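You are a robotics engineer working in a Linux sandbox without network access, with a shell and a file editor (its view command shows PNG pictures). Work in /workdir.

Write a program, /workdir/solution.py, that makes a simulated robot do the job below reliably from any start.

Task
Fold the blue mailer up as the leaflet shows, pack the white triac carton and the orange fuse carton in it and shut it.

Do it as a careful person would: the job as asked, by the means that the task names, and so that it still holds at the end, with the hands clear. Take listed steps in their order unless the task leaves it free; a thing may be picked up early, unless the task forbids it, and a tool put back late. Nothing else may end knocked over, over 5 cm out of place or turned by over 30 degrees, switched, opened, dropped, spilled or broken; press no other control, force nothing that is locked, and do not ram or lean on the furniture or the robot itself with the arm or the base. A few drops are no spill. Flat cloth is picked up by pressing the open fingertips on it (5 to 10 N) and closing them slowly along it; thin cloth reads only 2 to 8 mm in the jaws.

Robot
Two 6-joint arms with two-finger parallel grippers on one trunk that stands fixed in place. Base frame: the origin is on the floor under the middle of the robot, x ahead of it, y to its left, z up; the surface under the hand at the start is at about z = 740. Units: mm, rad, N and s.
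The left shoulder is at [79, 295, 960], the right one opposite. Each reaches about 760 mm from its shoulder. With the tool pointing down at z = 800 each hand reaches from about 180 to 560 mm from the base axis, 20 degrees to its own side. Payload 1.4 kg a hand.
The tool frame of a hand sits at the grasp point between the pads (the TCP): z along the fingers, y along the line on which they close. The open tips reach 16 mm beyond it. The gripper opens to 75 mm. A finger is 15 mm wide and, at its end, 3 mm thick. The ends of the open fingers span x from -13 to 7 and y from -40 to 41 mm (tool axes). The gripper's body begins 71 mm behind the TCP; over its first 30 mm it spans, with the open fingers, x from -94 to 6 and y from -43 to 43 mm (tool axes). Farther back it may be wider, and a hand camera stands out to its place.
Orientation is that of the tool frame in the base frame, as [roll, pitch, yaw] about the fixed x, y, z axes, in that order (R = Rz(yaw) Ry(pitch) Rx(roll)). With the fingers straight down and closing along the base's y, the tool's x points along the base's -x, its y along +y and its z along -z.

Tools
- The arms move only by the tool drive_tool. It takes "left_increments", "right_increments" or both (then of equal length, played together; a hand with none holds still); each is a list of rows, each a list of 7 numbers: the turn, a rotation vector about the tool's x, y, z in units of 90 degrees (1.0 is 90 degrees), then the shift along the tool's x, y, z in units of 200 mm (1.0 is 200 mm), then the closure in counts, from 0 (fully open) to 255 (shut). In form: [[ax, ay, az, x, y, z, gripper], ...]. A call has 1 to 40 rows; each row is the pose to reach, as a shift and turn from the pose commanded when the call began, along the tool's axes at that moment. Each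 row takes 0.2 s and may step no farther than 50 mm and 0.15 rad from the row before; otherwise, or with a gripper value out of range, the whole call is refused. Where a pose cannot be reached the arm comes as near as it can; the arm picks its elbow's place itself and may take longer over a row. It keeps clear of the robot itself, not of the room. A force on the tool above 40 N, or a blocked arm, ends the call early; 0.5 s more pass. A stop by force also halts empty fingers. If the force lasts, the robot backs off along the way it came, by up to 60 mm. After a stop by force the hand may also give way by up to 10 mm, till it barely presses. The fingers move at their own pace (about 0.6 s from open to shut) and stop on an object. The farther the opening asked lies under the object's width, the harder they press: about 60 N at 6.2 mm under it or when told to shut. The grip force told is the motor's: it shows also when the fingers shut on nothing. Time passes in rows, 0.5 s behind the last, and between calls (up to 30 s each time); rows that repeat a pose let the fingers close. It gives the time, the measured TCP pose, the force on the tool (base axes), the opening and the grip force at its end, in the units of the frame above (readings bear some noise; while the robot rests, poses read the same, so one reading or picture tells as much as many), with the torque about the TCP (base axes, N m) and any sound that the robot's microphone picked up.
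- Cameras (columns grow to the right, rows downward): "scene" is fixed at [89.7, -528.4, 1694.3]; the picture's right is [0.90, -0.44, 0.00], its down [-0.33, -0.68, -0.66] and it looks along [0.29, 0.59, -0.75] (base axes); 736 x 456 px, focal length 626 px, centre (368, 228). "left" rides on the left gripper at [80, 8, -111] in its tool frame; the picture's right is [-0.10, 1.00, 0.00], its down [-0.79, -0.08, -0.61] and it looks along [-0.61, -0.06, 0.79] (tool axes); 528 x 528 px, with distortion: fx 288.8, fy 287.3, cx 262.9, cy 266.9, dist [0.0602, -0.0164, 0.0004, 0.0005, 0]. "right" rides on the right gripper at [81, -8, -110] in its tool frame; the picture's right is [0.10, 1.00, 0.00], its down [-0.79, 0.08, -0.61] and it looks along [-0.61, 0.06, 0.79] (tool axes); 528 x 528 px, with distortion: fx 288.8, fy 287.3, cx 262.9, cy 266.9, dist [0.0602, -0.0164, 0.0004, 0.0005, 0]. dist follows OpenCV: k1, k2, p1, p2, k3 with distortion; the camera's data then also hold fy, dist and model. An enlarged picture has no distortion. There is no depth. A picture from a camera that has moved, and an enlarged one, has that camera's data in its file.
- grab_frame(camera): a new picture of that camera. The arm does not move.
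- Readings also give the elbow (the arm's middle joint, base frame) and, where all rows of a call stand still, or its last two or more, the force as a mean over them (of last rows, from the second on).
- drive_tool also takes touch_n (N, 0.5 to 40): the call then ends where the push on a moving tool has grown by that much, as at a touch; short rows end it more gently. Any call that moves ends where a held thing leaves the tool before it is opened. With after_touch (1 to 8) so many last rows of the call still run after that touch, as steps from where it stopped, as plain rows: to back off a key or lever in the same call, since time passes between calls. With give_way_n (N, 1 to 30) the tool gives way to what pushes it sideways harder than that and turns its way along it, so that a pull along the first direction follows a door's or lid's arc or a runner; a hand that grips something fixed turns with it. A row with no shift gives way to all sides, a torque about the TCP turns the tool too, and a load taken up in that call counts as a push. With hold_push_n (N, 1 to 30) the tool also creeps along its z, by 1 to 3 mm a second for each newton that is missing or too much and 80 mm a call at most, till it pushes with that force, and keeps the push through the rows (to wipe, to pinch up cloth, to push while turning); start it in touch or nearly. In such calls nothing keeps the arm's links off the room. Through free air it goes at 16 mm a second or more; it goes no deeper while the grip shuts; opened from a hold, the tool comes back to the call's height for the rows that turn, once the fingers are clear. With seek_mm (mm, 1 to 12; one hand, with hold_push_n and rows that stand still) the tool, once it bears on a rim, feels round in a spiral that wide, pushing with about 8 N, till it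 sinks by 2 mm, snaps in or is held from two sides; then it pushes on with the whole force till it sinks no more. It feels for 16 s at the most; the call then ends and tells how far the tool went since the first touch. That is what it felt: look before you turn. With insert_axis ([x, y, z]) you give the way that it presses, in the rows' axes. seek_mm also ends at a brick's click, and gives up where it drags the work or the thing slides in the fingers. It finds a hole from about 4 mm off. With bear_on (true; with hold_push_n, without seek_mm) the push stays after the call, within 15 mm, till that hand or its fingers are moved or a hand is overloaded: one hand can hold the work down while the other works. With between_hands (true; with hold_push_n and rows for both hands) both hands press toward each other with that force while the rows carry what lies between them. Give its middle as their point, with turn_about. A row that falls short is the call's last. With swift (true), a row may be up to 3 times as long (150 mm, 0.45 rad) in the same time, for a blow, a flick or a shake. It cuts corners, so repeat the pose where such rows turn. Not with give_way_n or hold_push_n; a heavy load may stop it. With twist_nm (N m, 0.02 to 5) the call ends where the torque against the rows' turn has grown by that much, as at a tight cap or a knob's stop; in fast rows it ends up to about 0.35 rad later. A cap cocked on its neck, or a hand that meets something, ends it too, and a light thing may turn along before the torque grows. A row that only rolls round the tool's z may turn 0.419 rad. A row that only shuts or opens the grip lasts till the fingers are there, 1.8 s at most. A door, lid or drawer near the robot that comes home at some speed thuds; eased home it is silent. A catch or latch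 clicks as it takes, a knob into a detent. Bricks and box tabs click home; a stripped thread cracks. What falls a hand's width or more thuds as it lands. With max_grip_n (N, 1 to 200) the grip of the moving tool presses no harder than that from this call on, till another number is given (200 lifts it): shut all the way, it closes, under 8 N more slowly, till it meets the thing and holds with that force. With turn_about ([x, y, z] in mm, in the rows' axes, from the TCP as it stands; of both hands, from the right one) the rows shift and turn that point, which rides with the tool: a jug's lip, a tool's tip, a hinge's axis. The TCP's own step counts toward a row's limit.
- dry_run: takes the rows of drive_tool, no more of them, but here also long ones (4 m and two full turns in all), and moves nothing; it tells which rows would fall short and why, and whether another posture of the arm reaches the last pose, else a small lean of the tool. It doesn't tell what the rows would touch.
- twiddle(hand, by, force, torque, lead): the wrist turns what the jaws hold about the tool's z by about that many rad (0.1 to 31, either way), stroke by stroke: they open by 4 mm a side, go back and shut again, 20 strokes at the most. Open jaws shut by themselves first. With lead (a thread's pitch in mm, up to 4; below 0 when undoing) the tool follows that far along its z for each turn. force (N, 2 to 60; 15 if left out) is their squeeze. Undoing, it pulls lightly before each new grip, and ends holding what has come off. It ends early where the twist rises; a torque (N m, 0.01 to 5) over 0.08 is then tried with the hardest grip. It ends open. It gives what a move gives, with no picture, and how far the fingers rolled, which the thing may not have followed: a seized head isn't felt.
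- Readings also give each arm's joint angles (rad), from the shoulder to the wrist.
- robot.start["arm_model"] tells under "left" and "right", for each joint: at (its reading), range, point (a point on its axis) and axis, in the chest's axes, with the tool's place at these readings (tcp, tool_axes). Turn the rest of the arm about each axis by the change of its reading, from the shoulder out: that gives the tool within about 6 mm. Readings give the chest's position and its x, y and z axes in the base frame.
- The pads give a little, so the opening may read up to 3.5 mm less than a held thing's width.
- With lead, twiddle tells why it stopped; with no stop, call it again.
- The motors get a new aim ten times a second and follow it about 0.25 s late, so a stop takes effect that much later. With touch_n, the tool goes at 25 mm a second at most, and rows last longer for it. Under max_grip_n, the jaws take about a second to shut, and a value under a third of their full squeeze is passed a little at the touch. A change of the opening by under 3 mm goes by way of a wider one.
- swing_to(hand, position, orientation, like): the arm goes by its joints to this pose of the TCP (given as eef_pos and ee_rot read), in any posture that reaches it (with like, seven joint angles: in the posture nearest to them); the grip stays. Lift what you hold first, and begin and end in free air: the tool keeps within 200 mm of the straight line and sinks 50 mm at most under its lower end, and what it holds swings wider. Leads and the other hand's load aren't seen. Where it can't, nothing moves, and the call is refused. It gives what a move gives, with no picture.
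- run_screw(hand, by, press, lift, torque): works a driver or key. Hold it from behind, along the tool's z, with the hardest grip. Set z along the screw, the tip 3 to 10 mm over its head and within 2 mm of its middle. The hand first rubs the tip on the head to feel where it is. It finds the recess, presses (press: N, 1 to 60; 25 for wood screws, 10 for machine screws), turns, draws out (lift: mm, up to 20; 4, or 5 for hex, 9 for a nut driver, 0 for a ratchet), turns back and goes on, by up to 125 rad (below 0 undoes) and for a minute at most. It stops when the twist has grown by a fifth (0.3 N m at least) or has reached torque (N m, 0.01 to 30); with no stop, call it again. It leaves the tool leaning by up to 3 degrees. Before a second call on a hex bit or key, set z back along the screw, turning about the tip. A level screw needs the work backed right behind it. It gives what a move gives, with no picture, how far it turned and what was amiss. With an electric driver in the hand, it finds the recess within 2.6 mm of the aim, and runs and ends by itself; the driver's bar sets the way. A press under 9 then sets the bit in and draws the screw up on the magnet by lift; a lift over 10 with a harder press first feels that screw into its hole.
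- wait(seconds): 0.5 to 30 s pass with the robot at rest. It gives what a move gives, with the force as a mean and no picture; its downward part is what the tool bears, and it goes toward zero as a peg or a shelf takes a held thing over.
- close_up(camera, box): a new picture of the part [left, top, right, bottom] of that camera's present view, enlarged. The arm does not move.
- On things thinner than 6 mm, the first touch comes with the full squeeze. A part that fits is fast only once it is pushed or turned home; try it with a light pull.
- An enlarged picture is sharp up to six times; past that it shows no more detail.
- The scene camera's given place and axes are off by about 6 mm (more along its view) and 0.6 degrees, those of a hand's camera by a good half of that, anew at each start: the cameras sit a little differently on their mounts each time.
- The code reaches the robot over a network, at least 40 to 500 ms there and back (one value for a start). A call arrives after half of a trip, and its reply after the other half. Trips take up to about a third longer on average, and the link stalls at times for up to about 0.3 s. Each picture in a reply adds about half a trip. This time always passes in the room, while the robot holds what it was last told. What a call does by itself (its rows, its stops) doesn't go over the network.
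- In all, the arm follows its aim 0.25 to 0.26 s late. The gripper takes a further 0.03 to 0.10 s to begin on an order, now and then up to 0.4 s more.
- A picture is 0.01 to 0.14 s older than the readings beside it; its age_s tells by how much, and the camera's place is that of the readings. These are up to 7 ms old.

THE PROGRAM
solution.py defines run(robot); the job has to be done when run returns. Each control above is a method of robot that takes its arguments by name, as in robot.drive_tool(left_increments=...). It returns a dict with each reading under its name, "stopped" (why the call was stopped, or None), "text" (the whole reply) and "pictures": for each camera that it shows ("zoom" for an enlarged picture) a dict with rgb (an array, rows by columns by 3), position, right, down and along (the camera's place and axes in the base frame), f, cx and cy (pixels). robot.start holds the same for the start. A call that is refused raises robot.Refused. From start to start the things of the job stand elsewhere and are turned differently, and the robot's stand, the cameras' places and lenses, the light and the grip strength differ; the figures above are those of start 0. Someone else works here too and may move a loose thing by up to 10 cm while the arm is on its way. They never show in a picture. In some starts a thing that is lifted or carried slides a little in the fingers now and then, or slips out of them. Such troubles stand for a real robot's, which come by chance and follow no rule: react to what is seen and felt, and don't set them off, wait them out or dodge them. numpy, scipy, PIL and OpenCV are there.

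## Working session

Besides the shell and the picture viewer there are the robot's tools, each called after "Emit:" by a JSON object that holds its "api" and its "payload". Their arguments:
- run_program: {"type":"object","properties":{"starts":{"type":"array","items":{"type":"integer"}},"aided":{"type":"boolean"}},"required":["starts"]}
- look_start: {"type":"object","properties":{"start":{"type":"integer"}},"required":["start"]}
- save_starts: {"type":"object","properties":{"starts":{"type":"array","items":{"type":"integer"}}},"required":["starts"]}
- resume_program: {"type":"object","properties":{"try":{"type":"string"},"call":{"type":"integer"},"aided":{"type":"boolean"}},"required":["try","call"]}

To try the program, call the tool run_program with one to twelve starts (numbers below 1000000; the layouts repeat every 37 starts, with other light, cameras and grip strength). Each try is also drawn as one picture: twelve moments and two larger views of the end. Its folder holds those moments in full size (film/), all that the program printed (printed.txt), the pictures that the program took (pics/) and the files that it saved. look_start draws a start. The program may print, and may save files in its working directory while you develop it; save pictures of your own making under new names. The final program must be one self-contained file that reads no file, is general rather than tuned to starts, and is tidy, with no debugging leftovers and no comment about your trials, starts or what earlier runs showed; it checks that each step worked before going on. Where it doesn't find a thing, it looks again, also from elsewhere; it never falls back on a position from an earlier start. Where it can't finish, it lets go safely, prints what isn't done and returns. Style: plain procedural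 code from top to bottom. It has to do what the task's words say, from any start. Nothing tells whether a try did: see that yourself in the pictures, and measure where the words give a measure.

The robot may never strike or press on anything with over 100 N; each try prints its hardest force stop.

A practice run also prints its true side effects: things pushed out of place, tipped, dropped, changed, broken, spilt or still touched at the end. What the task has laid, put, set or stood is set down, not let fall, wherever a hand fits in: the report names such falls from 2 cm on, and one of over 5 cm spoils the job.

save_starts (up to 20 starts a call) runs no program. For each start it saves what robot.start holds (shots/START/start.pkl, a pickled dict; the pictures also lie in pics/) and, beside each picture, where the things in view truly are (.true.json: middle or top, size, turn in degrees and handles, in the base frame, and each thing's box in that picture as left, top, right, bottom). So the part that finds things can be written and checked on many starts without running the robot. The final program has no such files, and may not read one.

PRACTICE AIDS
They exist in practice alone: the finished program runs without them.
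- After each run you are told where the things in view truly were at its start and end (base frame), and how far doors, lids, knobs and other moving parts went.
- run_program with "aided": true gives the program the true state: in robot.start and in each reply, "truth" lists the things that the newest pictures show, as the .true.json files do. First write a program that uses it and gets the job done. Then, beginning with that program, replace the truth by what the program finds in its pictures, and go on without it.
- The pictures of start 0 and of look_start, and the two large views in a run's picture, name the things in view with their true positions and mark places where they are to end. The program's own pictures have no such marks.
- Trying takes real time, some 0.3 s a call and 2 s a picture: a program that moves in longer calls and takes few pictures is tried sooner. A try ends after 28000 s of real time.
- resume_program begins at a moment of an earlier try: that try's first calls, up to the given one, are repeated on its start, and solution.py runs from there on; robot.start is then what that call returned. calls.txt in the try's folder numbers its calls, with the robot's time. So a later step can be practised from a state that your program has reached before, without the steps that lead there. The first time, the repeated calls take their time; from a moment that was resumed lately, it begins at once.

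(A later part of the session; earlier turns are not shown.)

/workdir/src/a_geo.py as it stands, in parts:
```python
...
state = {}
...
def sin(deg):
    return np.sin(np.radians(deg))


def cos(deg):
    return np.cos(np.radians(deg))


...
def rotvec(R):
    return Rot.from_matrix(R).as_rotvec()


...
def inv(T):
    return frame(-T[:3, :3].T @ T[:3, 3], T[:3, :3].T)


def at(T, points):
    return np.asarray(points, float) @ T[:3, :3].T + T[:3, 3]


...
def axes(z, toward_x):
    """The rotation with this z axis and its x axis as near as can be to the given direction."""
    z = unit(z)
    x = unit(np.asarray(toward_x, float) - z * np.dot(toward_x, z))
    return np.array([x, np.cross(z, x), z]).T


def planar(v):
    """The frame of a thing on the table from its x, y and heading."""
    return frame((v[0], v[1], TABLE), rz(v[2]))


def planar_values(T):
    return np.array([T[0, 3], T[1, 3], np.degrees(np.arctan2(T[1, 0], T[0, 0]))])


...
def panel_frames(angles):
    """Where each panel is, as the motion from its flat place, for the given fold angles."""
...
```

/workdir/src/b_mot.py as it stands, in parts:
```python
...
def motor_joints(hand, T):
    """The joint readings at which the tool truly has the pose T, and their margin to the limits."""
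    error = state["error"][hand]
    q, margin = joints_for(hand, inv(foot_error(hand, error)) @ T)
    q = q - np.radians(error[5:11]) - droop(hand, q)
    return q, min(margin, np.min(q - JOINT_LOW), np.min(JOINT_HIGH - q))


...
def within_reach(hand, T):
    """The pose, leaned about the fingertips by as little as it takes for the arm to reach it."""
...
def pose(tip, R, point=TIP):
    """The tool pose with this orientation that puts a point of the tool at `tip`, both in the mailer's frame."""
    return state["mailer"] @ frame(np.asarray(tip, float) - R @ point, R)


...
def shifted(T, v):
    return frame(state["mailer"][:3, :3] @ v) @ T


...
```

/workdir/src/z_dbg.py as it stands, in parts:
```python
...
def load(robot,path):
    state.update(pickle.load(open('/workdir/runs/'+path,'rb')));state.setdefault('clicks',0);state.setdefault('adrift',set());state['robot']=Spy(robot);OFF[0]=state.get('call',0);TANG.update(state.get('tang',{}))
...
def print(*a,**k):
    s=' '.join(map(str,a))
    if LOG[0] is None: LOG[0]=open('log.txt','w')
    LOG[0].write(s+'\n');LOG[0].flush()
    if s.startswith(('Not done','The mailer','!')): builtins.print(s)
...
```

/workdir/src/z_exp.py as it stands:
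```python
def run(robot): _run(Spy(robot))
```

```bash
cd /workdir; for s in 4 5 7 8 11 14 17; do echo "== $s: $(sed -n '/SAVED laid/,/SAVED front/p' runs/059_start$s/log.txt | grep -oE " (back|lid|Rwing)=-?[0-9]+" | tr -d '\n')"; sed -n '/SAVED front/,/SAVED walls/p' runs/059_start$s/log.txt | sed -n 3,6p | cut -c11-150; done
```

```text
== 4:  back=2 back=7 back=54 back=61 back=25
1431 #172 r [145 162  58] off [1 1 1] F [0 0 0] g49.9/0 
1432 #173 r [ 99 159  46] off [-1 -2  0] F [1 0 0] g49.9/0 
1433 #174 r [118  62 102] off [ 3  2 -5] F [-1 -1  0] g50.2/0 back=67 Rwing=10
1434 #175 r [119  78  99] off [ 4 -4 -3] F [-1 -1  0] g1.9/59 back=73 lid=6 Rwing=0
== 5:  back=2 back=5 back=54 back=60 back=24
1431 #188 r [145 162  59] off [0 1 3] F [0 0 0] g50.0/0 
1432 #189 r [100 159  43] off [ 0 -2  0] F [ 1 -1  0] g50.0/0 
1433 #190 r [119  63 104] off [ 4  2 -3] F [-1 -1  0] g50.0/1 back=66 Rwing=11
1434 #191 r [120  78 100] off [ 4 -5 -2] F [-1 -1  0] g2.0/60 back=72 lid=7 Rwing=0
== 7:  back=2 back=4 back=54 back=61 back=25 back=23
1431 #231 r [145 161  53] off [ 1 -2  0] F [ 1 -1  1] g50.2/0 
1432 #232 r [ 98 160  44] off [-1 -2  4] F [1 0 0] g50.2/0 
1433 #233 r [118  61 106] off [ 3  0 -1] F [-1 -1  0] g50.2/1 back=68 Rwing=10
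1434 #234 r [119  78 101] off [ 3 -5 -1] F [-1 -1  0] g2.3/51 back=72 lid=7 Rwing=0
== 8:  back=2 back=6 back=55 back=61 back=24
1431 #149 r [146 163  56] off [2 2 1] F [-1  0  0] g49.9/0 
1432 #150 r [100 161  44] off [1 0 1] F [-1  1  0] g49.9/0 
1433 #151 r [119  62 103] off [ 4  1 -3] F [-1 -1  0] g50.2/0 back=66 Rwing=11
1434 #152 r [119  77 100] off [ 4 -6 -3] F [-1  0  0] g2.2/56 back=72 lid=6 Rwing=0
== 11:  back=2 back=4 back=7 back=54 back=61 back=26 back=24
1431 #162 r [143 159  53] off [-1 -1 -7] F [0 1 0] g50.0/0 
1432 #163 r [105 170  55] off [ 6 10  8] F [-3  2 -1] g50.2/0 blue[410, 113, 741, -87, 0]
1433 #164 r [116  48  96] off [  0 -13 -10] F [1 0 1] g50.0/0 
1434 #165 r [116  75  99] off [ 0 -8 -3] F [-1  1  0] g0.0/43 
== 14:  back=2 back=5 back=54 back=60 back=25
1431 #201 r [147 163  57] off [2 1 2] F [-1  0  0] g50.1/0 
1432 #202 r [ 99 163  47] off [0 2 4] F [0 0 0] g50.1/0 
1433 #203 r [121  62 104] off [ 5  2 -2] F [-2 -1  0] g50.1/1 back=66 Rwing=12
1434 #204 r [121  79 100] off [ 6 -4 -2] F [-3  0 -1] g2.1/55 back=71 lid=7 Rwing=1
== 17:  back=2 back=6 back=54 back=61 back=24
1431 #247 r [145 162  54] off [0 0 1] F [0 0 0] g50.2/0 
1432 #248 r [ 99 158  38] off [ 0 -5 -3] F [0 1 0] g50.2/0 
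1433 #249 r [119  62 104] off [ 3  1 -3] F [-1 -1  0] g50.2/0 back=67 Rwing=10
1434 #250 r [119  78 100] off [ 4 -5 -2] F [-2  0  0] g2.0/56 back=72 lid=6 Rwing=-0
```

```bash
cd /workdir; cat > /tmp/t.py <<'EOF'
import glob,pickle
C={};exec(open('/workdir/dev/check.py').read(),C)
exec(''.join(open(f).read() for f in sorted(glob.glob('/workdir/src/[a-y]_*.py'))))
np.set_printoptions(precision=1,suppress=True,linewidth=170)
def raising(back, lid, gap=50, force=1.3, drop=0):
    F = panel_frames({"back": back, "lid": lid})["lid"]
    dip, slant = np.interp(back, [25, 70], [28, 0]), np.interp(back, [25, 70], [8, 32])
    z = F[:3, :3] @ (-cos(slant) * cos(dip), -sin(slant) * cos(dip), -sin(dip))
    return pose(at(F, (134.2, 184, -drop)), axes(z, np.cross(F[:3, 2], z)), (-8, -gap / 2, -12)), force * F[:3, 2]
for s in (11,17,4,14):
    state.update(pickle.load(open('runs/059_start%d/state_front.pkl'%s,'rb')))
    print(s,planar_values(state['mailer']),state['error']['right'],state['tang']['blue mailer'])
    T=raising(state['angles']['back'],0,drop=8)[0]
    for U in (shifted(T,(45,0,12)),T):
        V=within_reach('right',U);q,m=motor_joints('right',V)
        o,p,_=C['clear'](state['mailer'],'right',inv(state['mailer'])@V,50,{'front':86,'back':24},())
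        print('  ',np.degrees(np.linalg.norm(rotvec((inv(U)@V)[:3,:3]))).round(),np.degrees(q),round(m,2),[(k,round(v)) for k,v in sorted(o.items(),key=lambda kv:kv[1])[:3]], at(V,(-44,0,-166)),at(V,(100,0,-120)))
EOF
python3 /tmp/t.py; ls runs/059_start11/film
```

```text
11 [418.5 121.5 -86.8] [-5.4  1.7  2.7 -0.3 -0.6  0.6 -0.  -0.2 -5.4  1.6  3.1  6.4 -0.9 -1.6 -0.1 -0.1 -0.1] [408. 113. 741. -88.   0.]
   6.0 [ 12.8  76.8 -50.2 -56.   53.7 -15.3] 0.09 [('joint', 14), ('finger-Rwing', 24), ('finger-table', 44)] [ 604.2 -167.8  905.5] [ 479.4 -141.4  824.4]
   6.0 [ 17.2  81.1 -55.4 -60.   51.  -21.4] 0.05 [('finger-Rwing', 6), ('joint', 9), ('finger-lid', 21)] [ 601.7 -122.9  893.5] [476.9 -96.5 812.4]
17 [408.7 129.6 -87.4] [-0.5 -0.4 -1.6 -0.1 -1.3 -0.2  0.4  0.  -0.   0.8 -0.4  3.4 -0.2  0.2 -0.1 -0.  -0. ] [409. 127. 741. -88.   0.]
   4.0 [ 14.5  78.2 -52.3 -57.6  55.5 -12. ] 0.07 [('joint', 8), ('finger-Rwing', 25), ('finger-table', 37)] [ 605.4 -160.9  897.7] [ 475.5 -137.5  824.1]
   6.0 [ 19.1  79.  -50.1 -68.2  51.8 -21.3] 0.1 [('joint', 10), ('finger-Rwing', 12), ('finger-lid', 14)] [ 598.  -116.8  885.7] [469.  -88.9 812.1]
4 [415.2 122.9 -89.1] [ 5.2 -0.5  0.1 -0.2 -1.2 -0.7  0.5  0.  -0.8  1.4  1.2 -1.2  4.2  5.3 -0.   0.1  0.3] [404. 124. 741. -89.   0.]
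   0.0 [ 14.1  76.4 -50.1 -54.8  56.1  -8. ] 0.1 [('joint', 4), ('finger-Rwing', 24), ('finger-table', 41)] [ 608.4 -171.4  902.8] [ 480.5 -153.2  824.3]
   0.0 [ 18.6  80.9 -55.8 -59.4  53.8 -14.9] 0.04 [('joint', -1), ('finger-Rwing', 9), ('finger-lid', 19)] [ 607.7 -126.4  890.8] [ 479.8 -108.2  812.3]
14 [390.9 126.1 -88.7] [-0.9 -3.4 -2.8 -0.1 -1.  -0.2  0.2 -0.2  2.   2.7  0.6 -1.6 -1.3  3.2  0.3  0.   0.1] [400. 123. 741. -89.   0.]
   0.0 [ 14.7  72.4 -41.5 -61.5  54.6  -8.7] 0.2 [('joint', 20), ('finger-Rwing', 26), ('finger-table', 38)] [ 589.8 -166.8  899.3] [ 459.8 -149.5  824.2]
   0.0 [ 19.2  76.4 -46.  -66.8  52.3 -15.7] 0.14 [('finger-Rwing', 12), ('joint', 15), ('finger-lid', 16)] [ 588.8 -121.8  887.3] [ 458.8 -104.5  812.2]
00_0s.png
01_30s.png
02_50s.png
03_76s.png
04_96s.png
05_125s.png
06_147s.png
07_188s.png
08_225s.png
09_274s.png
10_338s.png
11_404s.png
```

```bash
cd /workdir; cat > /tmp/t2.py <<'EOF'
exec(open('/tmp/t.py').read().split("def raising")[0])
def raising(back, lid, s0,d0,gap=50, force=1.3, drop=0):
    F = panel_frames({"back": back, "lid": lid})["lid"]
    dip, slant = np.interp(back, [25, 70], [d0, 0]), np.interp(back, [25, 70], [s0, 32])
    z = F[:3, :3] @ (-cos(slant) * cos(dip), -sin(slant) * cos(dip), -sin(dip))
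    return pose(at(F, (134.2, 184, -drop)), axes(z, np.cross(F[:3, 2], z)), (-8, -gap / 2, -12)), force * F[:3, 2]
state.update(pickle.load(open('runs/059_start11/state_front.pkl','rb')))
for s0,d0 in ((8,28),(0,28),(-8,28),(-16,28),(16,28),(-8,24),(-16,24),(-16,20)):
  out=[]
  for pl in ((359,128,-88),(394,120,-88),(418,121,-87),(412,145,-86)):
    state['mailer']=planar(pl);T=raising(24,0,s0,d0,drop=8)[0];ms=[];cl={}
    for U,b in ((shifted(T,(45,0,12)),24),(T,24),(raising(35,7,s0,d0)[0],None),(raising(50,7,s0,d0)[0],None)):
        ms.append(motor_joints('right',U)[1])
        o,p,_=C['clear'](state['mailer'],'right',inv(state['mailer'])@U,50,{'front':86,'back':b or 24},())
        for k,v in o.items():
            if k!='joint' and (b or 'table' in k or 'guard' in k): cl[k]=min(cl.get(k,99),v)
    out.append('%s %s'%(np.round(np.array(ms)*100).astype(int),[(k,round(v)) for k,v in sorted(cl.items(),key=lambda kv:kv[1])[:1]]))
  print(s0,d0,*out)
EOF
python3 /tmp/t2.py
```

```text
8 28 [50 44 55 48] [('finger-Rwing', 8)] [15 11 52 46] [('finger-Rwing', 8)] [-16 -19  21  30] [('finger-Rwing', 8)] [-19 -24  16  26] [('finger-Rwing', 8)]
0 28 [57 63 56 46] [('finger-Rwing', 8)] [45 39 53 44] [('finger-Rwing', 8)] [14  9 43 42] [('finger-Rwing', 8)] [10  3 38 39] [('finger-Rwing', 8)]
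-8 28 [62 69 59 45] [('finger-Rwing', 6)] [60 62 55 42] [('finger-Rwing', 6)] [41 33 53 40] [('finger-Rwing', 6)] [36 27 55 42] [('finger-Rwing', 6)]
-16 28 [70 79 63 44] [('finger-Rwing', 5)] [68 75 59 41] [('finger-Rwing', 5)] [63 53 57 38] [('finger-Rwing', 5)] [58 46 60 41] [('finger-Rwing', 5)]
16 28 [19 15 56 51] [('finger-Rwing', 9)] [-16 -19  29  48] [('finger-Rwing', 9)] [-47 -49  -2  17] [('finger-Rwing', 9)] [-50 -54  -6  13] [('finger-Rwing', 9)]
-8 24 [55 63 53 41] [('finger-Rwing', 7)] [53 60 49 38] [('finger-Rwing', 7)] [41 33 47 36] [('finger-Rwing', 7)] [36 27 49 38] [('finger-Rwing', 7)]
-16 24 [64 73 58 40] [('finger-Rwing', 6)] [61 69 54 37] [('finger-Rwing', 6)] [59 53 51 35] [('finger-Rwing', 6)] [58 46 54 37] [('finger-Rwing', 6)]
-16 20 [59 67 52 37] [('finger-Rwing', 6)] [56 64 48 34] [('finger-Rwing', 6)] [54 52 46 32] [('finger-Rwing', 6)] [57 45 49 34] [('finger-Rwing', 6)]
```

```bash
cd /workdir; ls; ls src dev; wc -l src/*.py; cat build.sh
```

```text
build.sh
dev
last.sh
mont.py
pics
runs
shots
solution.py
src
start0
dev:
base0.py
cal.pkl
cal0.py
cal2.pkl
check.py
dbg.py
dry.py
dry2.py
exp.py
exp_scoop.py
fing.pkl
flat.py
geo.py
kin0.py
layouts.pkl
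lib0.py
mot.py
mv0.py
rect.py
shots.py
sides0.py
sub.py
t1.py
t10.py
t11.py
t2.py
t3.py
t4.py
t5.py
t6.py
t7.py
t8.py
t9.py
track.py
vis.py
walls0.py
z_dry3.py
z_full.py

src:
a_geo.py
b_mot.py
c_vis.py
d_table.py
e_lay.py
f_box.py
g_fold.py
h_shut.py
i_run.py
z_dbg.py
z_exp.py
  257 src/a_geo.py
  228 src/b_mot.py
  275 src/c_vis.py
  110 src/d_table.py
  260 src/e_lay.py
  139 src/f_box.py
  365 src/g_fold.py
  194 src/h_shut.py
   28 src/i_run.py
   99 src/z_dbg.py
    1 src/z_exp.py
 1956 total
#!/bin/bash
cd /workdir; if [ "$1" = final ]; then cat src/[a-y]_*.py > solution.py; else cat src/[a-y]_*.py src/z_dbg.py src/z_exp.py > solution.py; fi; python3 -c "import solution"
```

```bash
cd /workdir; cat src/a_geo.py src/b_mot.py
```

```text
"""Folds the blue mailer, packs the two cartons in it and shuts it.

The flat blank serves as a target for calibrating both arms. From then on every motion is planned in the mailer's
frame, and the hand cameras measure the mailer's place and fold angles after each step. Units: mm, degrees, N.
"""
import re
from functools import partial

import cv2
import numpy as np
from scipy.optimize import least_squares
from scipy.spatial.transform import Rotation as Rot

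HANDS = ("left", "right")
OUT = {"left": -1.0, "right": 1.0}  # each hand's side of the mailer
TABLE = 740.0
UP = np.array([0, 0, 1.0])
NO_FORCE = (0, 0, 0)

state = {}


# ------------------------------------------------------------------------------------------------ frames
def sin(deg):
    return np.sin(np.radians(deg))


def cos(deg):
    return np.cos(np.radians(deg))


def unit(v):
    v = np.asarray(v, float)
    return v / np.linalg.norm(v, axis=-1, keepdims=True)


def turn(axis, deg):
    return cv2.Rodrigues(np.asarray(axis, float) * np.radians(deg))[0]


def rx(deg):
    return turn((1, 0, 0), deg)


def ry(deg):
    return turn((0, 1, 0), deg)


def rz(deg):
    return turn((0, 0, 1), deg)


def rotvec(R):
    return Rot.from_matrix(R).as_rotvec()


def frame(p=(0, 0, 0), R=np.eye(3)):
    T = np.eye(4)
    T[:3, :3], T[:3, 3] = R, p
    return T


def inv(T):
    return frame(-T[:3, :3].T @ T[:3, 3], T[:3, :3].T)


def at(T, points):
    return np.asarray(points, float) @ T[:3, :3].T + T[:3, 3]


def about(point, axis, deg):
    R = turn(axis, deg)
    return frame(np.asarray(point, float) - R @ point, R)


def twist(v):
    """The motion by a shift and a rotation vector (rad)."""
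    return frame(v[:3], cv2.Rodrigues(np.asarray(v[3:6], float))[0])


def axes(z, toward_x):
    """The rotation with this z axis and its x axis as near as can be to the given direction."""
    z = unit(z)
    x = unit(np.asarray(toward_x, float) - z * np.dot(toward_x, z))
    return np.array([x, np.cross(z, x), z]).T


def planar(v):
    """The frame of a thing on the table from its x, y and heading."""
    return frame((v[0], v[1], TABLE), rz(v[2]))


def planar_values(T):
    return np.array([T[0, 3], T[1, 3], np.degrees(np.arctan2(T[1, 0], T[0, 0]))])


def along_edges(corners, step, closed=True):
    """Evenly spread points on a polyline, with the direction of the line at each."""
    corners = np.array(corners, float)
    points, ways = [], []
    for a, b in list(zip(corners, np.roll(corners, -1, 0)))[:None if closed else -1]:
        n = int(np.linalg.norm(b - a) / step + 0.3)
        points += [a + (b - a) * (k + 0.5) / n for k in range(n)]
        ways += [unit(b - a) for _ in range(n)]
    return np.array(points), np.array(ways)


# ------------------------------------------------------------------------------------------------ the arms
# Joints: base yaw, shoulder, elbow, wrist pitch, wrist yaw, roll (rad); all zero with the upper arm upright,
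# the forearm level and the fingers straight down.
FOOT = {"left": np.array([60, 300, 960.0]), "right": np.array([60, -300, 960.0])}
JOINT_LOW = np.array([-2.5, -1.53, -1.53, -3.10, -1.53, -2.05])
JOINT_HIGH = np.array([2.5, 2.05, 1.48, -0.036, 1.53, 2.05])
JOINT_POINT = np.array([[0, 0, 0], [20, 0, 0], [20, 0, 264], [265, 0, 324], [265, 0, 250], [265, 0, 250.0]])
JOINT_AXIS = np.array([[0, 0, 1], [0, 1, 0], [0, 1, 0], [0, 1, 0], [1, 0, 0], [0, 0, 1.0]])
DOWN = np.diag([-1.0, 1.0, -1.0])
TOOL_AT_ZERO = frame((221, 0, 83.7), DOWN)
TIP = np.array([1.5, 0, 16.0])

# A finger's edges, from its tip back. The straight edge (tool x = 7) is on the camera's side.
FINGER_EDGES = ([(7, 0, 16), (7, 0, -63)], [(7, 1.8, 16), (7, 7, -13), (7, 23.3, -52), (7, 23.3, -63)],
                [(-4, 0, 16), (-43, 2, -25), (-72, 2, -45)], [(-4, 1.8, 16), (-12, 7, -13), (-30, 23, -52)])
FINGER = np.vstack([np.vstack([along_edges(edge, 2.5, False)[0], edge]) for edge in FINGER_EDGES])


def other(hand):
    return HANDS[hand == "left"]


def fingers(gap):
    """Points on the edges of either finger, in the tool frame."""
    return [(FINGER + (0, gap / 2, 0)) * (1, s, 1) for s in (-1, 1)]


def link_frames(hand, q):
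    frames = [frame(FOOT[hand])]
    for point, axis, angle in zip(JOINT_POINT, JOINT_AXIS, q):
        frames.append(frames[-1] @ about(point, axis, np.degrees(angle)))
    return frames[1:]


def forward(hand, q):
    return link_frames(hand, q)[-1] @ TOOL_AT_ZERO


def joints_for(hand, T):
    """Joint angles for a tool pose, and their least margin to the limits, which is negative out of reach."""
    wrist = at(T, (-44, 0, -166.3)) - FOOT[hand]
    yaw = np.arctan2(wrist[1], wrist[0])
    R = rz(-np.degrees(yaw)) @ T[:3, :3] @ DOWN
    pitch, lean = np.arctan2(R[0, 2], R[2, 2]), -np.arcsin(np.clip(R[1, 2], -1, 1))
    roll = (ry(np.degrees(pitch)) @ rx(np.degrees(lean))).T @ R
    r, z = np.hypot(wrist[0], wrist[1]) + 74 * np.sin(pitch) - 20, wrist[2] + 74 * np.cos(pitch)
    upper, fore, span = 264, np.hypot(245, 60), np.hypot(r, z)
    bend = np.arccos(np.clip((span ** 2 - upper ** 2 - fore ** 2) / (2 * upper * fore), -1, 1))
    shoulder = np.arctan2(r, z) - np.arctan2(fore * np.sin(bend), upper + fore * np.cos(bend))
    elbow = bend - np.arctan2(245, 60)
    q = np.array([yaw, shoulder, elbow, pitch - shoulder - elbow, lean, np.arctan2(roll[1, 0], roll[0, 0])])
    return q, min(np.min(q - JOINT_LOW), np.min(JOINT_HIGH - q), (upper + fore - 4 - span) / 100)


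def levers(hand, q):
    """How the fingertips move with each joint (m/rad)."""
    frames = link_frames(hand, q)
    tip = at(frames[-1] @ TOOL_AT_ZERO, TIP)
    return np.array([np.cross(T[:3, :3] @ axis, tip - at(T, point))
                     for T, point, axis in zip(frames, JOINT_POINT, JOINT_AXIS)]) / 1000


# ------------------------------------------------------------------------------------------------ the mailer
# Mailer frame: origin on the table under the middle of the floor panel, x to the right, y toward the lid.
CARD = 2.9


def mirrored(half):
    return half + [(-x, y) for x, y in half[::-1]]


def make_panels():
    """name: (parent, point on the hinge, hinge axis, outline), all as the blank lies flat."""
    panels = {
        "floor": (None, None, None, mirrored([(93.3, -56.5), (93.3, 56.5)])),
        "front": ("floor", (0, -56.5), (-1, 0, 0), mirrored(
            [(0, -106.8), (5.5, -108.2), (9.5, -112.2), (11, -117.6), (90.2, -117.6), (90.2, -56.5)])[:-1]),
        "back": ("floor", (0, 56.5), (1, 0, 0), mirrored([(90.2, 56.5), (90.2, 118.4)])),
        "lid": ("back", (0, 118.4), (1, 0, 0), mirrored([(82.3, 118.4), (82.3, 228.4)])),
        "flap": ("lid", (0, 228.4), (1, 0, 0), mirrored(
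            [(77.6, 228.4), (77.6, 260), (76.2, 269), (71, 276.3), (63.5, 281.2), (54.5, 283)])),
    }
    ear = [(90, 59.7), (138, 59.7), (142.6, 64.1), (142.6, 99.6), (117.4, 113.6), (90, 116)]
    for side, s in (("left", -1), ("right", 1)):
        for name, parent, hinge, outline in (
            ("front ear", "front", 90, [(x, -y) for x, y in ear[::-1]]),
            ("back ear", "back", 90, ear),
            ("outer", "floor", 93.3, [(93.3, -57.7), (154.6, -57.7), (154.6, 57.7), (93.3, 57.7)]),
            ("top", side + " outer", 154.2, [(154.6, -53.9), (161.2, -53.7), (161.2, 53.7), (154.6, 53.9)]),
            ("inner", side + " top", 161.2, [(161.2, -53.7), (220.2, -50.7), (220.2, -40.6), (223.4, -38.8),
                                             (223.4, -20.8), (220.2, -19), (220.2, 19), (223.4, 20.8),
                                             (223.4, 38.8), (220.2, 40.6), (220.2, 50.7), (161.2, 53.7)]),
            ("wing", "lid", 81.6, [(82.3, 120.4), (90.5, 122.1), (99.2, 125.8), (108, 132.3), (116.7, 141),
                                   (125.5, 152.5), (134.2, 167), (134.2, 202.7), (82.3, 220.7)]),
        ):
            panels[side + " " + name] = (parent, (s * hinge, 0), (0, -s, 0), [(s * x, y) for x, y in outline[::s]])
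    return panels


PANELS = make_panels()
SLOTS = [[(s * 84.7, t * 18), (s * 89.2, t * 18), (s * 89.2, t * 41.7), (s * 84.7, t * 41.7)]
         for s in (-1, 1) for t in (-1, 1)]


def panel_frames(angles):
    """Where each panel is, as the motion from its flat place, for the given fold angles."""
    frames = {"floor": np.eye(4)}
    for name, (parent, point, axis, _) in PANELS.items():
        if parent:
            frames[name] = frames[parent] @ about(np.array([*point, CARD / 2]), axis, angles.get(name, 0.0))
    return frames


def make_panel_map():
    """The flat blank at 4 pixels a mm; each pixel holds its panel's number, counted from 1."""
    image = np.zeros((2000, 2000), np.uint8)
    shapes = [(k + 1, panel[3]) for k, panel in enumerate(PANELS.values())] + [(0, slot) for slot in SLOTS]
    for number, outline in shapes:
        cv2.fillPoly(image, [np.round((np.array(outline) + (250, 170)) * 4).astype(np.int32)], number)
    return image


PANEL_MAP = make_panel_map()
PANEL_NUMBER = {name: k + 1 for k, name in enumerate(PANELS)}


def panel_at(points):
    """The number of the panel at each point of the flat blank, 0 beside it."""
    pixels = np.clip(np.round((np.asarray(points)[..., :2] + (250, 170)) * 4), 0, 1999).astype(int)
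    return PANEL_MAP[pixels[..., 1], pixels[..., 0]]


def make_rims():
    """name: points on the panel's edges, their outward normals, and how wide the flat blank is open beyond each."""
    rims = {}
    for name, panel in PANELS.items():
        outlines = [panel[3]] + (SLOTS if name == "floor" else [])
        points, ways = (np.vstack(part) for part in zip(*(along_edges(outline, 4.5) for outline in outlines)))
        points, normals = np.c_[points, 0 * points[:, 0]], np.c_[ways[:, 1], -ways[:, 0], 0 * ways[:, 0]]
        normals[panel_at(points + 1.2 * normals) == PANEL_NUMBER[name]] *= -1
        beyond = np.array([panel_at(points + d * normals) == 0 for d in (1.2, 2.5, 3.6)])
        rims[name] = points, normals, np.cumprod(beyond, axis=0).sum(0) * 1.2
    return rims


RIMS = make_rims()
BLANK_POINTS = np.vstack([points[clear > 3] for points, _, clear in RIMS.values()]) + CARD * UP
BLANK_NORMALS = np.vstack([normals[clear > 3] for _, normals, clear in RIMS.values()])


# ------------------------------------------------------------------------------------------------ read and true poses
# An arm's errors: shift and tilt of its foot, six joint offsets, then shift and turn of its camera.
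ERROR_MEAN = np.array([0, 0, 0, 0, -0.8, 0, 0, 0, 0, 0, 0, 0, 0, 0, 0, 0, 0.0])
ERROR_SPREAD = np.array([7, 2, 2, 0.4, 0.7, 1.0, 0.6, 0.5, 2, 1.5, 2, 3, 3, 3, 0.35, 0.35, 0.35])
LINK_WEIGHTS = ((1, (20, 0, 132), 15.0), (2, (150, 0, 324), 10.0), (3, (265, 0, 290), 5.0), (5, (265, 0, 190), 9.0))
SAG = np.radians([0, 0.04, 0.04, 0.28, 0.1, 0])  # for each N m, unseen by the motors
SLACK = np.radians([0, 0.02, 0, 0.15, 0.12, 0])
WIND_UP = np.radians([0.13, 0.03, 0.01, 0.02, 0.05, 0.04])  # lag of a link behind its motor
STICTION = np.radians([0.28, 0.68, 0.52, 0.4, 0.41, 0.4])  # lag of a motor behind its command
STIFFNESS = np.array([80, 80, 80, 11, 11, 11.0])  # N m/rad


def read_pose(hand):
    reply = state["reply"]
    return frame(reply[hand + "_eef_pos"], Rot.from_euler("xyz", reply[hand + "_ee_rot"]).as_matrix())


def read_gap(hand):
    return state["reply"][hand + "_finger_gap"]


def droop(hand, q):
    """How far each joint bends under the arm's weight."""
    frames = link_frames(hand, q)
    torque = np.zeros(6)
    for i in range(1, 5):
        point, axis = at(frames[i], JOINT_POINT[i]), frames[i][:3, :3] @ JOINT_AXIS[i]
        for link, centre, weight in LINK_WEIGHTS:
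            if link >= i:
                arm = at(frames[link], centre) - point
                torque[i] += weight * (axis[1] * arm[0] - axis[0] * arm[1]) / 1000
    return SAG * torque + SLACK * np.tanh(torque / 0.1)


def foot_error(hand, error):
    return frame(FOOT[hand] + error[:3], rx(error[3]) @ ry(error[4])) @ frame(-FOOT[hand])


def bent_joints(hand):
    q = joints_for(hand, read_pose(hand))[0]
    return q + droop(hand, q) - WIND_UP * state["way"][hand]


def bent_pose(hand, q, error):
    return foot_error(hand, error) @ forward(hand, q + np.radians(error[5:11]))


def true_pose(hand):
    return bent_pose(hand, bent_joints(hand), state["error"][hand])


def true_mount(hand, error):
    """The hand camera's pose in the tool frame."""
    return frame(error[11:14]) @ state["mount"][hand] @ twist(np.r_[0, 0, 0, np.radians(error[14:17])])


def motor_joints(hand, T):
    """The joint readings at which the tool truly has the pose T, and their margin to the limits."""
    error = state["error"][hand]
    q, margin = joints_for(hand, inv(foot_error(hand, error)) @ T)
    q = q - np.radians(error[5:11]) - droop(hand, q)
    return q, min(margin, np.min(q - JOINT_LOW), np.min(JOINT_HIGH - q))


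def reachable(hand, T, margin=0.03):
    return motor_joints(hand, T)[1] > margin


def within_reach(hand, T):
    """The pose, leaned about the fingertips by as little as it takes for the arm to reach it."""
    for _ in range(15):
        if reachable(hand, T):
            return T
        T = max((about(at(T, TIP), axis, 2) @ T for axis in np.vstack([np.eye(3), -np.eye(3)])),
                key=lambda leaned: motor_joints(hand, leaned)[1])
    raise RuntimeError("the %s hand cannot reach %s" % (hand, np.round(T[:3, 3])))


# ------------------------------------------------------------------------------------------------ moving
def between(A, B, t):
    """The pose part of the way from A to B, with the fingertips on a straight line."""
    R = A[:3, :3] @ cv2.Rodrigues(t * rotvec(A[:3, :3].T @ B[:3, :3]))[0]
    return frame((1 - t) * at(A, TIP) + t * at(B, TIP) - R @ TIP, R)


def rows_needed(A, B, step, turn_step):
    return int(np.ceil(max(np.linalg.norm(at(B, TIP) - at(A, TIP)) / step,
                           np.linalg.norm(rotvec(A[:3, :3].T @ B[:3, :3])) / turn_step, 0.5)))


def increment(start, T, gap):
    step = inv(start) @ T
    return [*(rotvec(step[:3, :3]) / (np.pi / 2)).tolist(), *(step[:3, 3] / 200).tolist(),
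            float(np.clip(255 * (1 - gap / 75), 0, 255))]


def send(commands, **options):
    """Plays a list of (commanded pose, opening) for each hand that moves. Tells whether it got to the end."""
    rows = {hand: [(state["command"][hand], state["gap"][hand])] for hand in commands}
    for k in range(max(len(stops) for stops in commands.values())):
        steps = {hand: (rows[hand][-1][0], *stops[min(k, len(stops) - 1)]) for hand, stops in commands.items()}
        n = max(rows_needed(A, B, 42, 0.14) for A, B, _ in steps.values())
        for hand, (A, B, gap) in steps.items():
            rows[hand] += [(between(A, B, (i + 1) / n), gap) for i in range(n)]
    total = max(len(stops) for stops in rows.values())
    for first in range(1, total, 40):
        call, before = {}, {hand: read_pose(hand) for hand in HANDS}
        for hand in commands:
            part = rows[hand][first:first + 40]
            call[hand + "_increments"] = [increment(state["command"][hand], T, gap) for T, gap in part]
            state["command"][hand], state["gap"][hand] = part[-1]
        reply = state["reply"] = state["robot"].drive_tool(**call, **options)
        state["clicks"] += reply["text"].count("click")
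        short = re.search(r"row (\d+): .*?short by ([\d.]+) mm", reply["text"])
        if reply["stopped"]:
            done = min(first - 1 + int(re.search(r"\d+|$", reply["stopped"])[0] or 1), total - 1)
            rest = {hand: rows[hand][done:] if hand in commands else [(state["command"][hand], state["gap"][hand])]
                    for hand in HANDS}
            state["command"] = {hand: read_pose(hand) if hand in commands else before[hand] for hand in HANDS}
            state["adrift"] = set(HANDS)
            if "left the tool" in reply["stopped"]:
                # Card that shifts between the fingers ends a call and slackens both arms: take up the load and go on.
                return send({hand: [(between(state["command"][hand], stops[0][0], t), stops[0][1]) for t in (0.3, 0.6)]
                             + stops for hand, stops in rest.items()}, **options)
        elif short:
            for hand in commands:
                (A, _), (B, _) = rows[hand][first - 2 + int(short[1]):][:2]
                step = np.linalg.norm(B[:3, 3] - A[:3, 3]) + 1e-6
                state["command"][hand] = between(B, A, min(float(short[2]) / step, 1))
                state["adrift"].add(hand)
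        if reply["stopped"] or short:
            for hand in HANDS if reply["stopped"] else commands:
                state["aim"][hand], state["force"][hand] = true_pose(hand), np.zeros(3)
            return False
    return True


def settle_command(hand):
    """A stop leaves the commanded pose known only roughly; in free air, an absolute move makes it exact again."""
    T = state["command"][hand]
    try:
        state["reply"] = state["robot"].swing_to(
            hand=hand, position=T[:3, 3].tolist(), orientation=Rot.from_matrix(T[:3, :3]).as_euler("xyz").tolist(),
            like=state["reply"][hand + "_joint angles"])
        state["adrift"].discard(hand)
    except state["robot"].Refused:
        pass


def move(paths, speed=150, dwell=1):
    """Takes the hands through lists of true poses at about `speed` mm/s. A pose may come in a tuple with the force
    (mailer frame) that the fingertips are to exert there, and after that the opening."""
    commands = {}
    for hand, stops in paths.items():
        rows, T, force, gap = [], state["aim"][hand], state["force"][hand], state["gap"][hand]
        for stop in stops:
            goal, push, opening = (*stop, gap)[:3] if isinstance(stop, tuple) else (stop, NO_FORCE, gap)
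            goal, push = within_reach(hand, goal), state["mailer"][:3, :3] @ push
            n = max(rows_needed(T, goal, speed * 0.2, min(0.12, speed * 0.002)),
                    int(np.linalg.norm(push - force) / 4), int(abs(opening - gap) / (speed * 0.2)))
            notches = max(1, int(abs(opening - gap) / 4))
            rows += [(between(T, goal, t), force + t * (push - force),
                      gap + round(t * notches) / notches * (opening - gap)) for t in np.arange(1, n + 1) / n]
            T, force, gap = goal, push, opening
        last, way, commands[hand] = motor_joints(hand, state["aim"][hand])[0], state["way"][hand], []
        for T, force, gap in rows + rows[-1:] * dwell:
            q = motor_joints(hand, T)[0]
            way = np.clip(way + (q - last) / np.radians(0.12), -1, 1)
            lead = way * (STICTION + WIND_UP) + levers(hand, q) @ force / STIFFNESS
            commands[hand].append((forward(hand, q + lead), gap))
            last = q
        state["aim"][hand], state["force"][hand], state["way"][hand] = T, force, way
    return send(commands)


def go(hand, *stops, speed=150, dwell=1, gap=None):
    """Moves one hand; with `gap` its fingers go to that opening as it sets out."""
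    if gap is not None:
        state["gap"][hand] = gap
    return move({hand: stops}, speed, dwell)


def travel(hand, T, speed=200, dwell=2, gap=None):
    """Takes the fingertips straight to a pose while the hand turns the way that its joints allow."""
    if hand in state["adrift"]:
        settle_command(hand)
    A = state["aim"][hand]
    first, last = joints_for(hand, A)[0], joints_for(hand, within_reach(hand, T))[0]
    n = rows_needed(A, T, 120, 0.5) + int(abs(last[5] - first[5]))
    stops = []
    for t in np.arange(1, n) / n:
        R = forward(hand, first + t * (last - first))[:3, :3]
        stops.append(frame((1 - t) * at(A, TIP) + t * at(T, TIP) - R @ TIP, R))
    if not go(hand, *stops, T, speed=speed, dwell=dwell, gap=gap):
        settle_command(hand)
        go(hand, T, speed=speed, dwell=dwell)


def grip(hand, gap, rows=4, **options):
    return send({hand: [(state["command"][hand], gap)] * rows}, **options)


def pose(tip, R, point=TIP):
    """The tool pose with this orientation that puts a point of the tool at `tip`, both in the mailer's frame."""
    return state["mailer"] @ frame(np.asarray(tip, float) - R @ point, R)


def tool(tip, lean=(0, 0), edge=0):
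    """A pose whose hand leans toward the mailer's x and y, with its straight edge facing front (0) or right (90)."""
    return pose(tip, axes((*-np.tan(np.radians(lean)), -1), (sin(edge), -cos(edge), 0)))


def shifted(T, v):
    return frame(state["mailer"][:3, :3] @ v) @ T


def above(T, height):
    return frame(height * UP) @ T


def backed_off(T, distance):
    return T @ frame((0, 0, -distance))


def in_mailer(hand):
    return inv(state["mailer"]) @ true_pose(hand)
```

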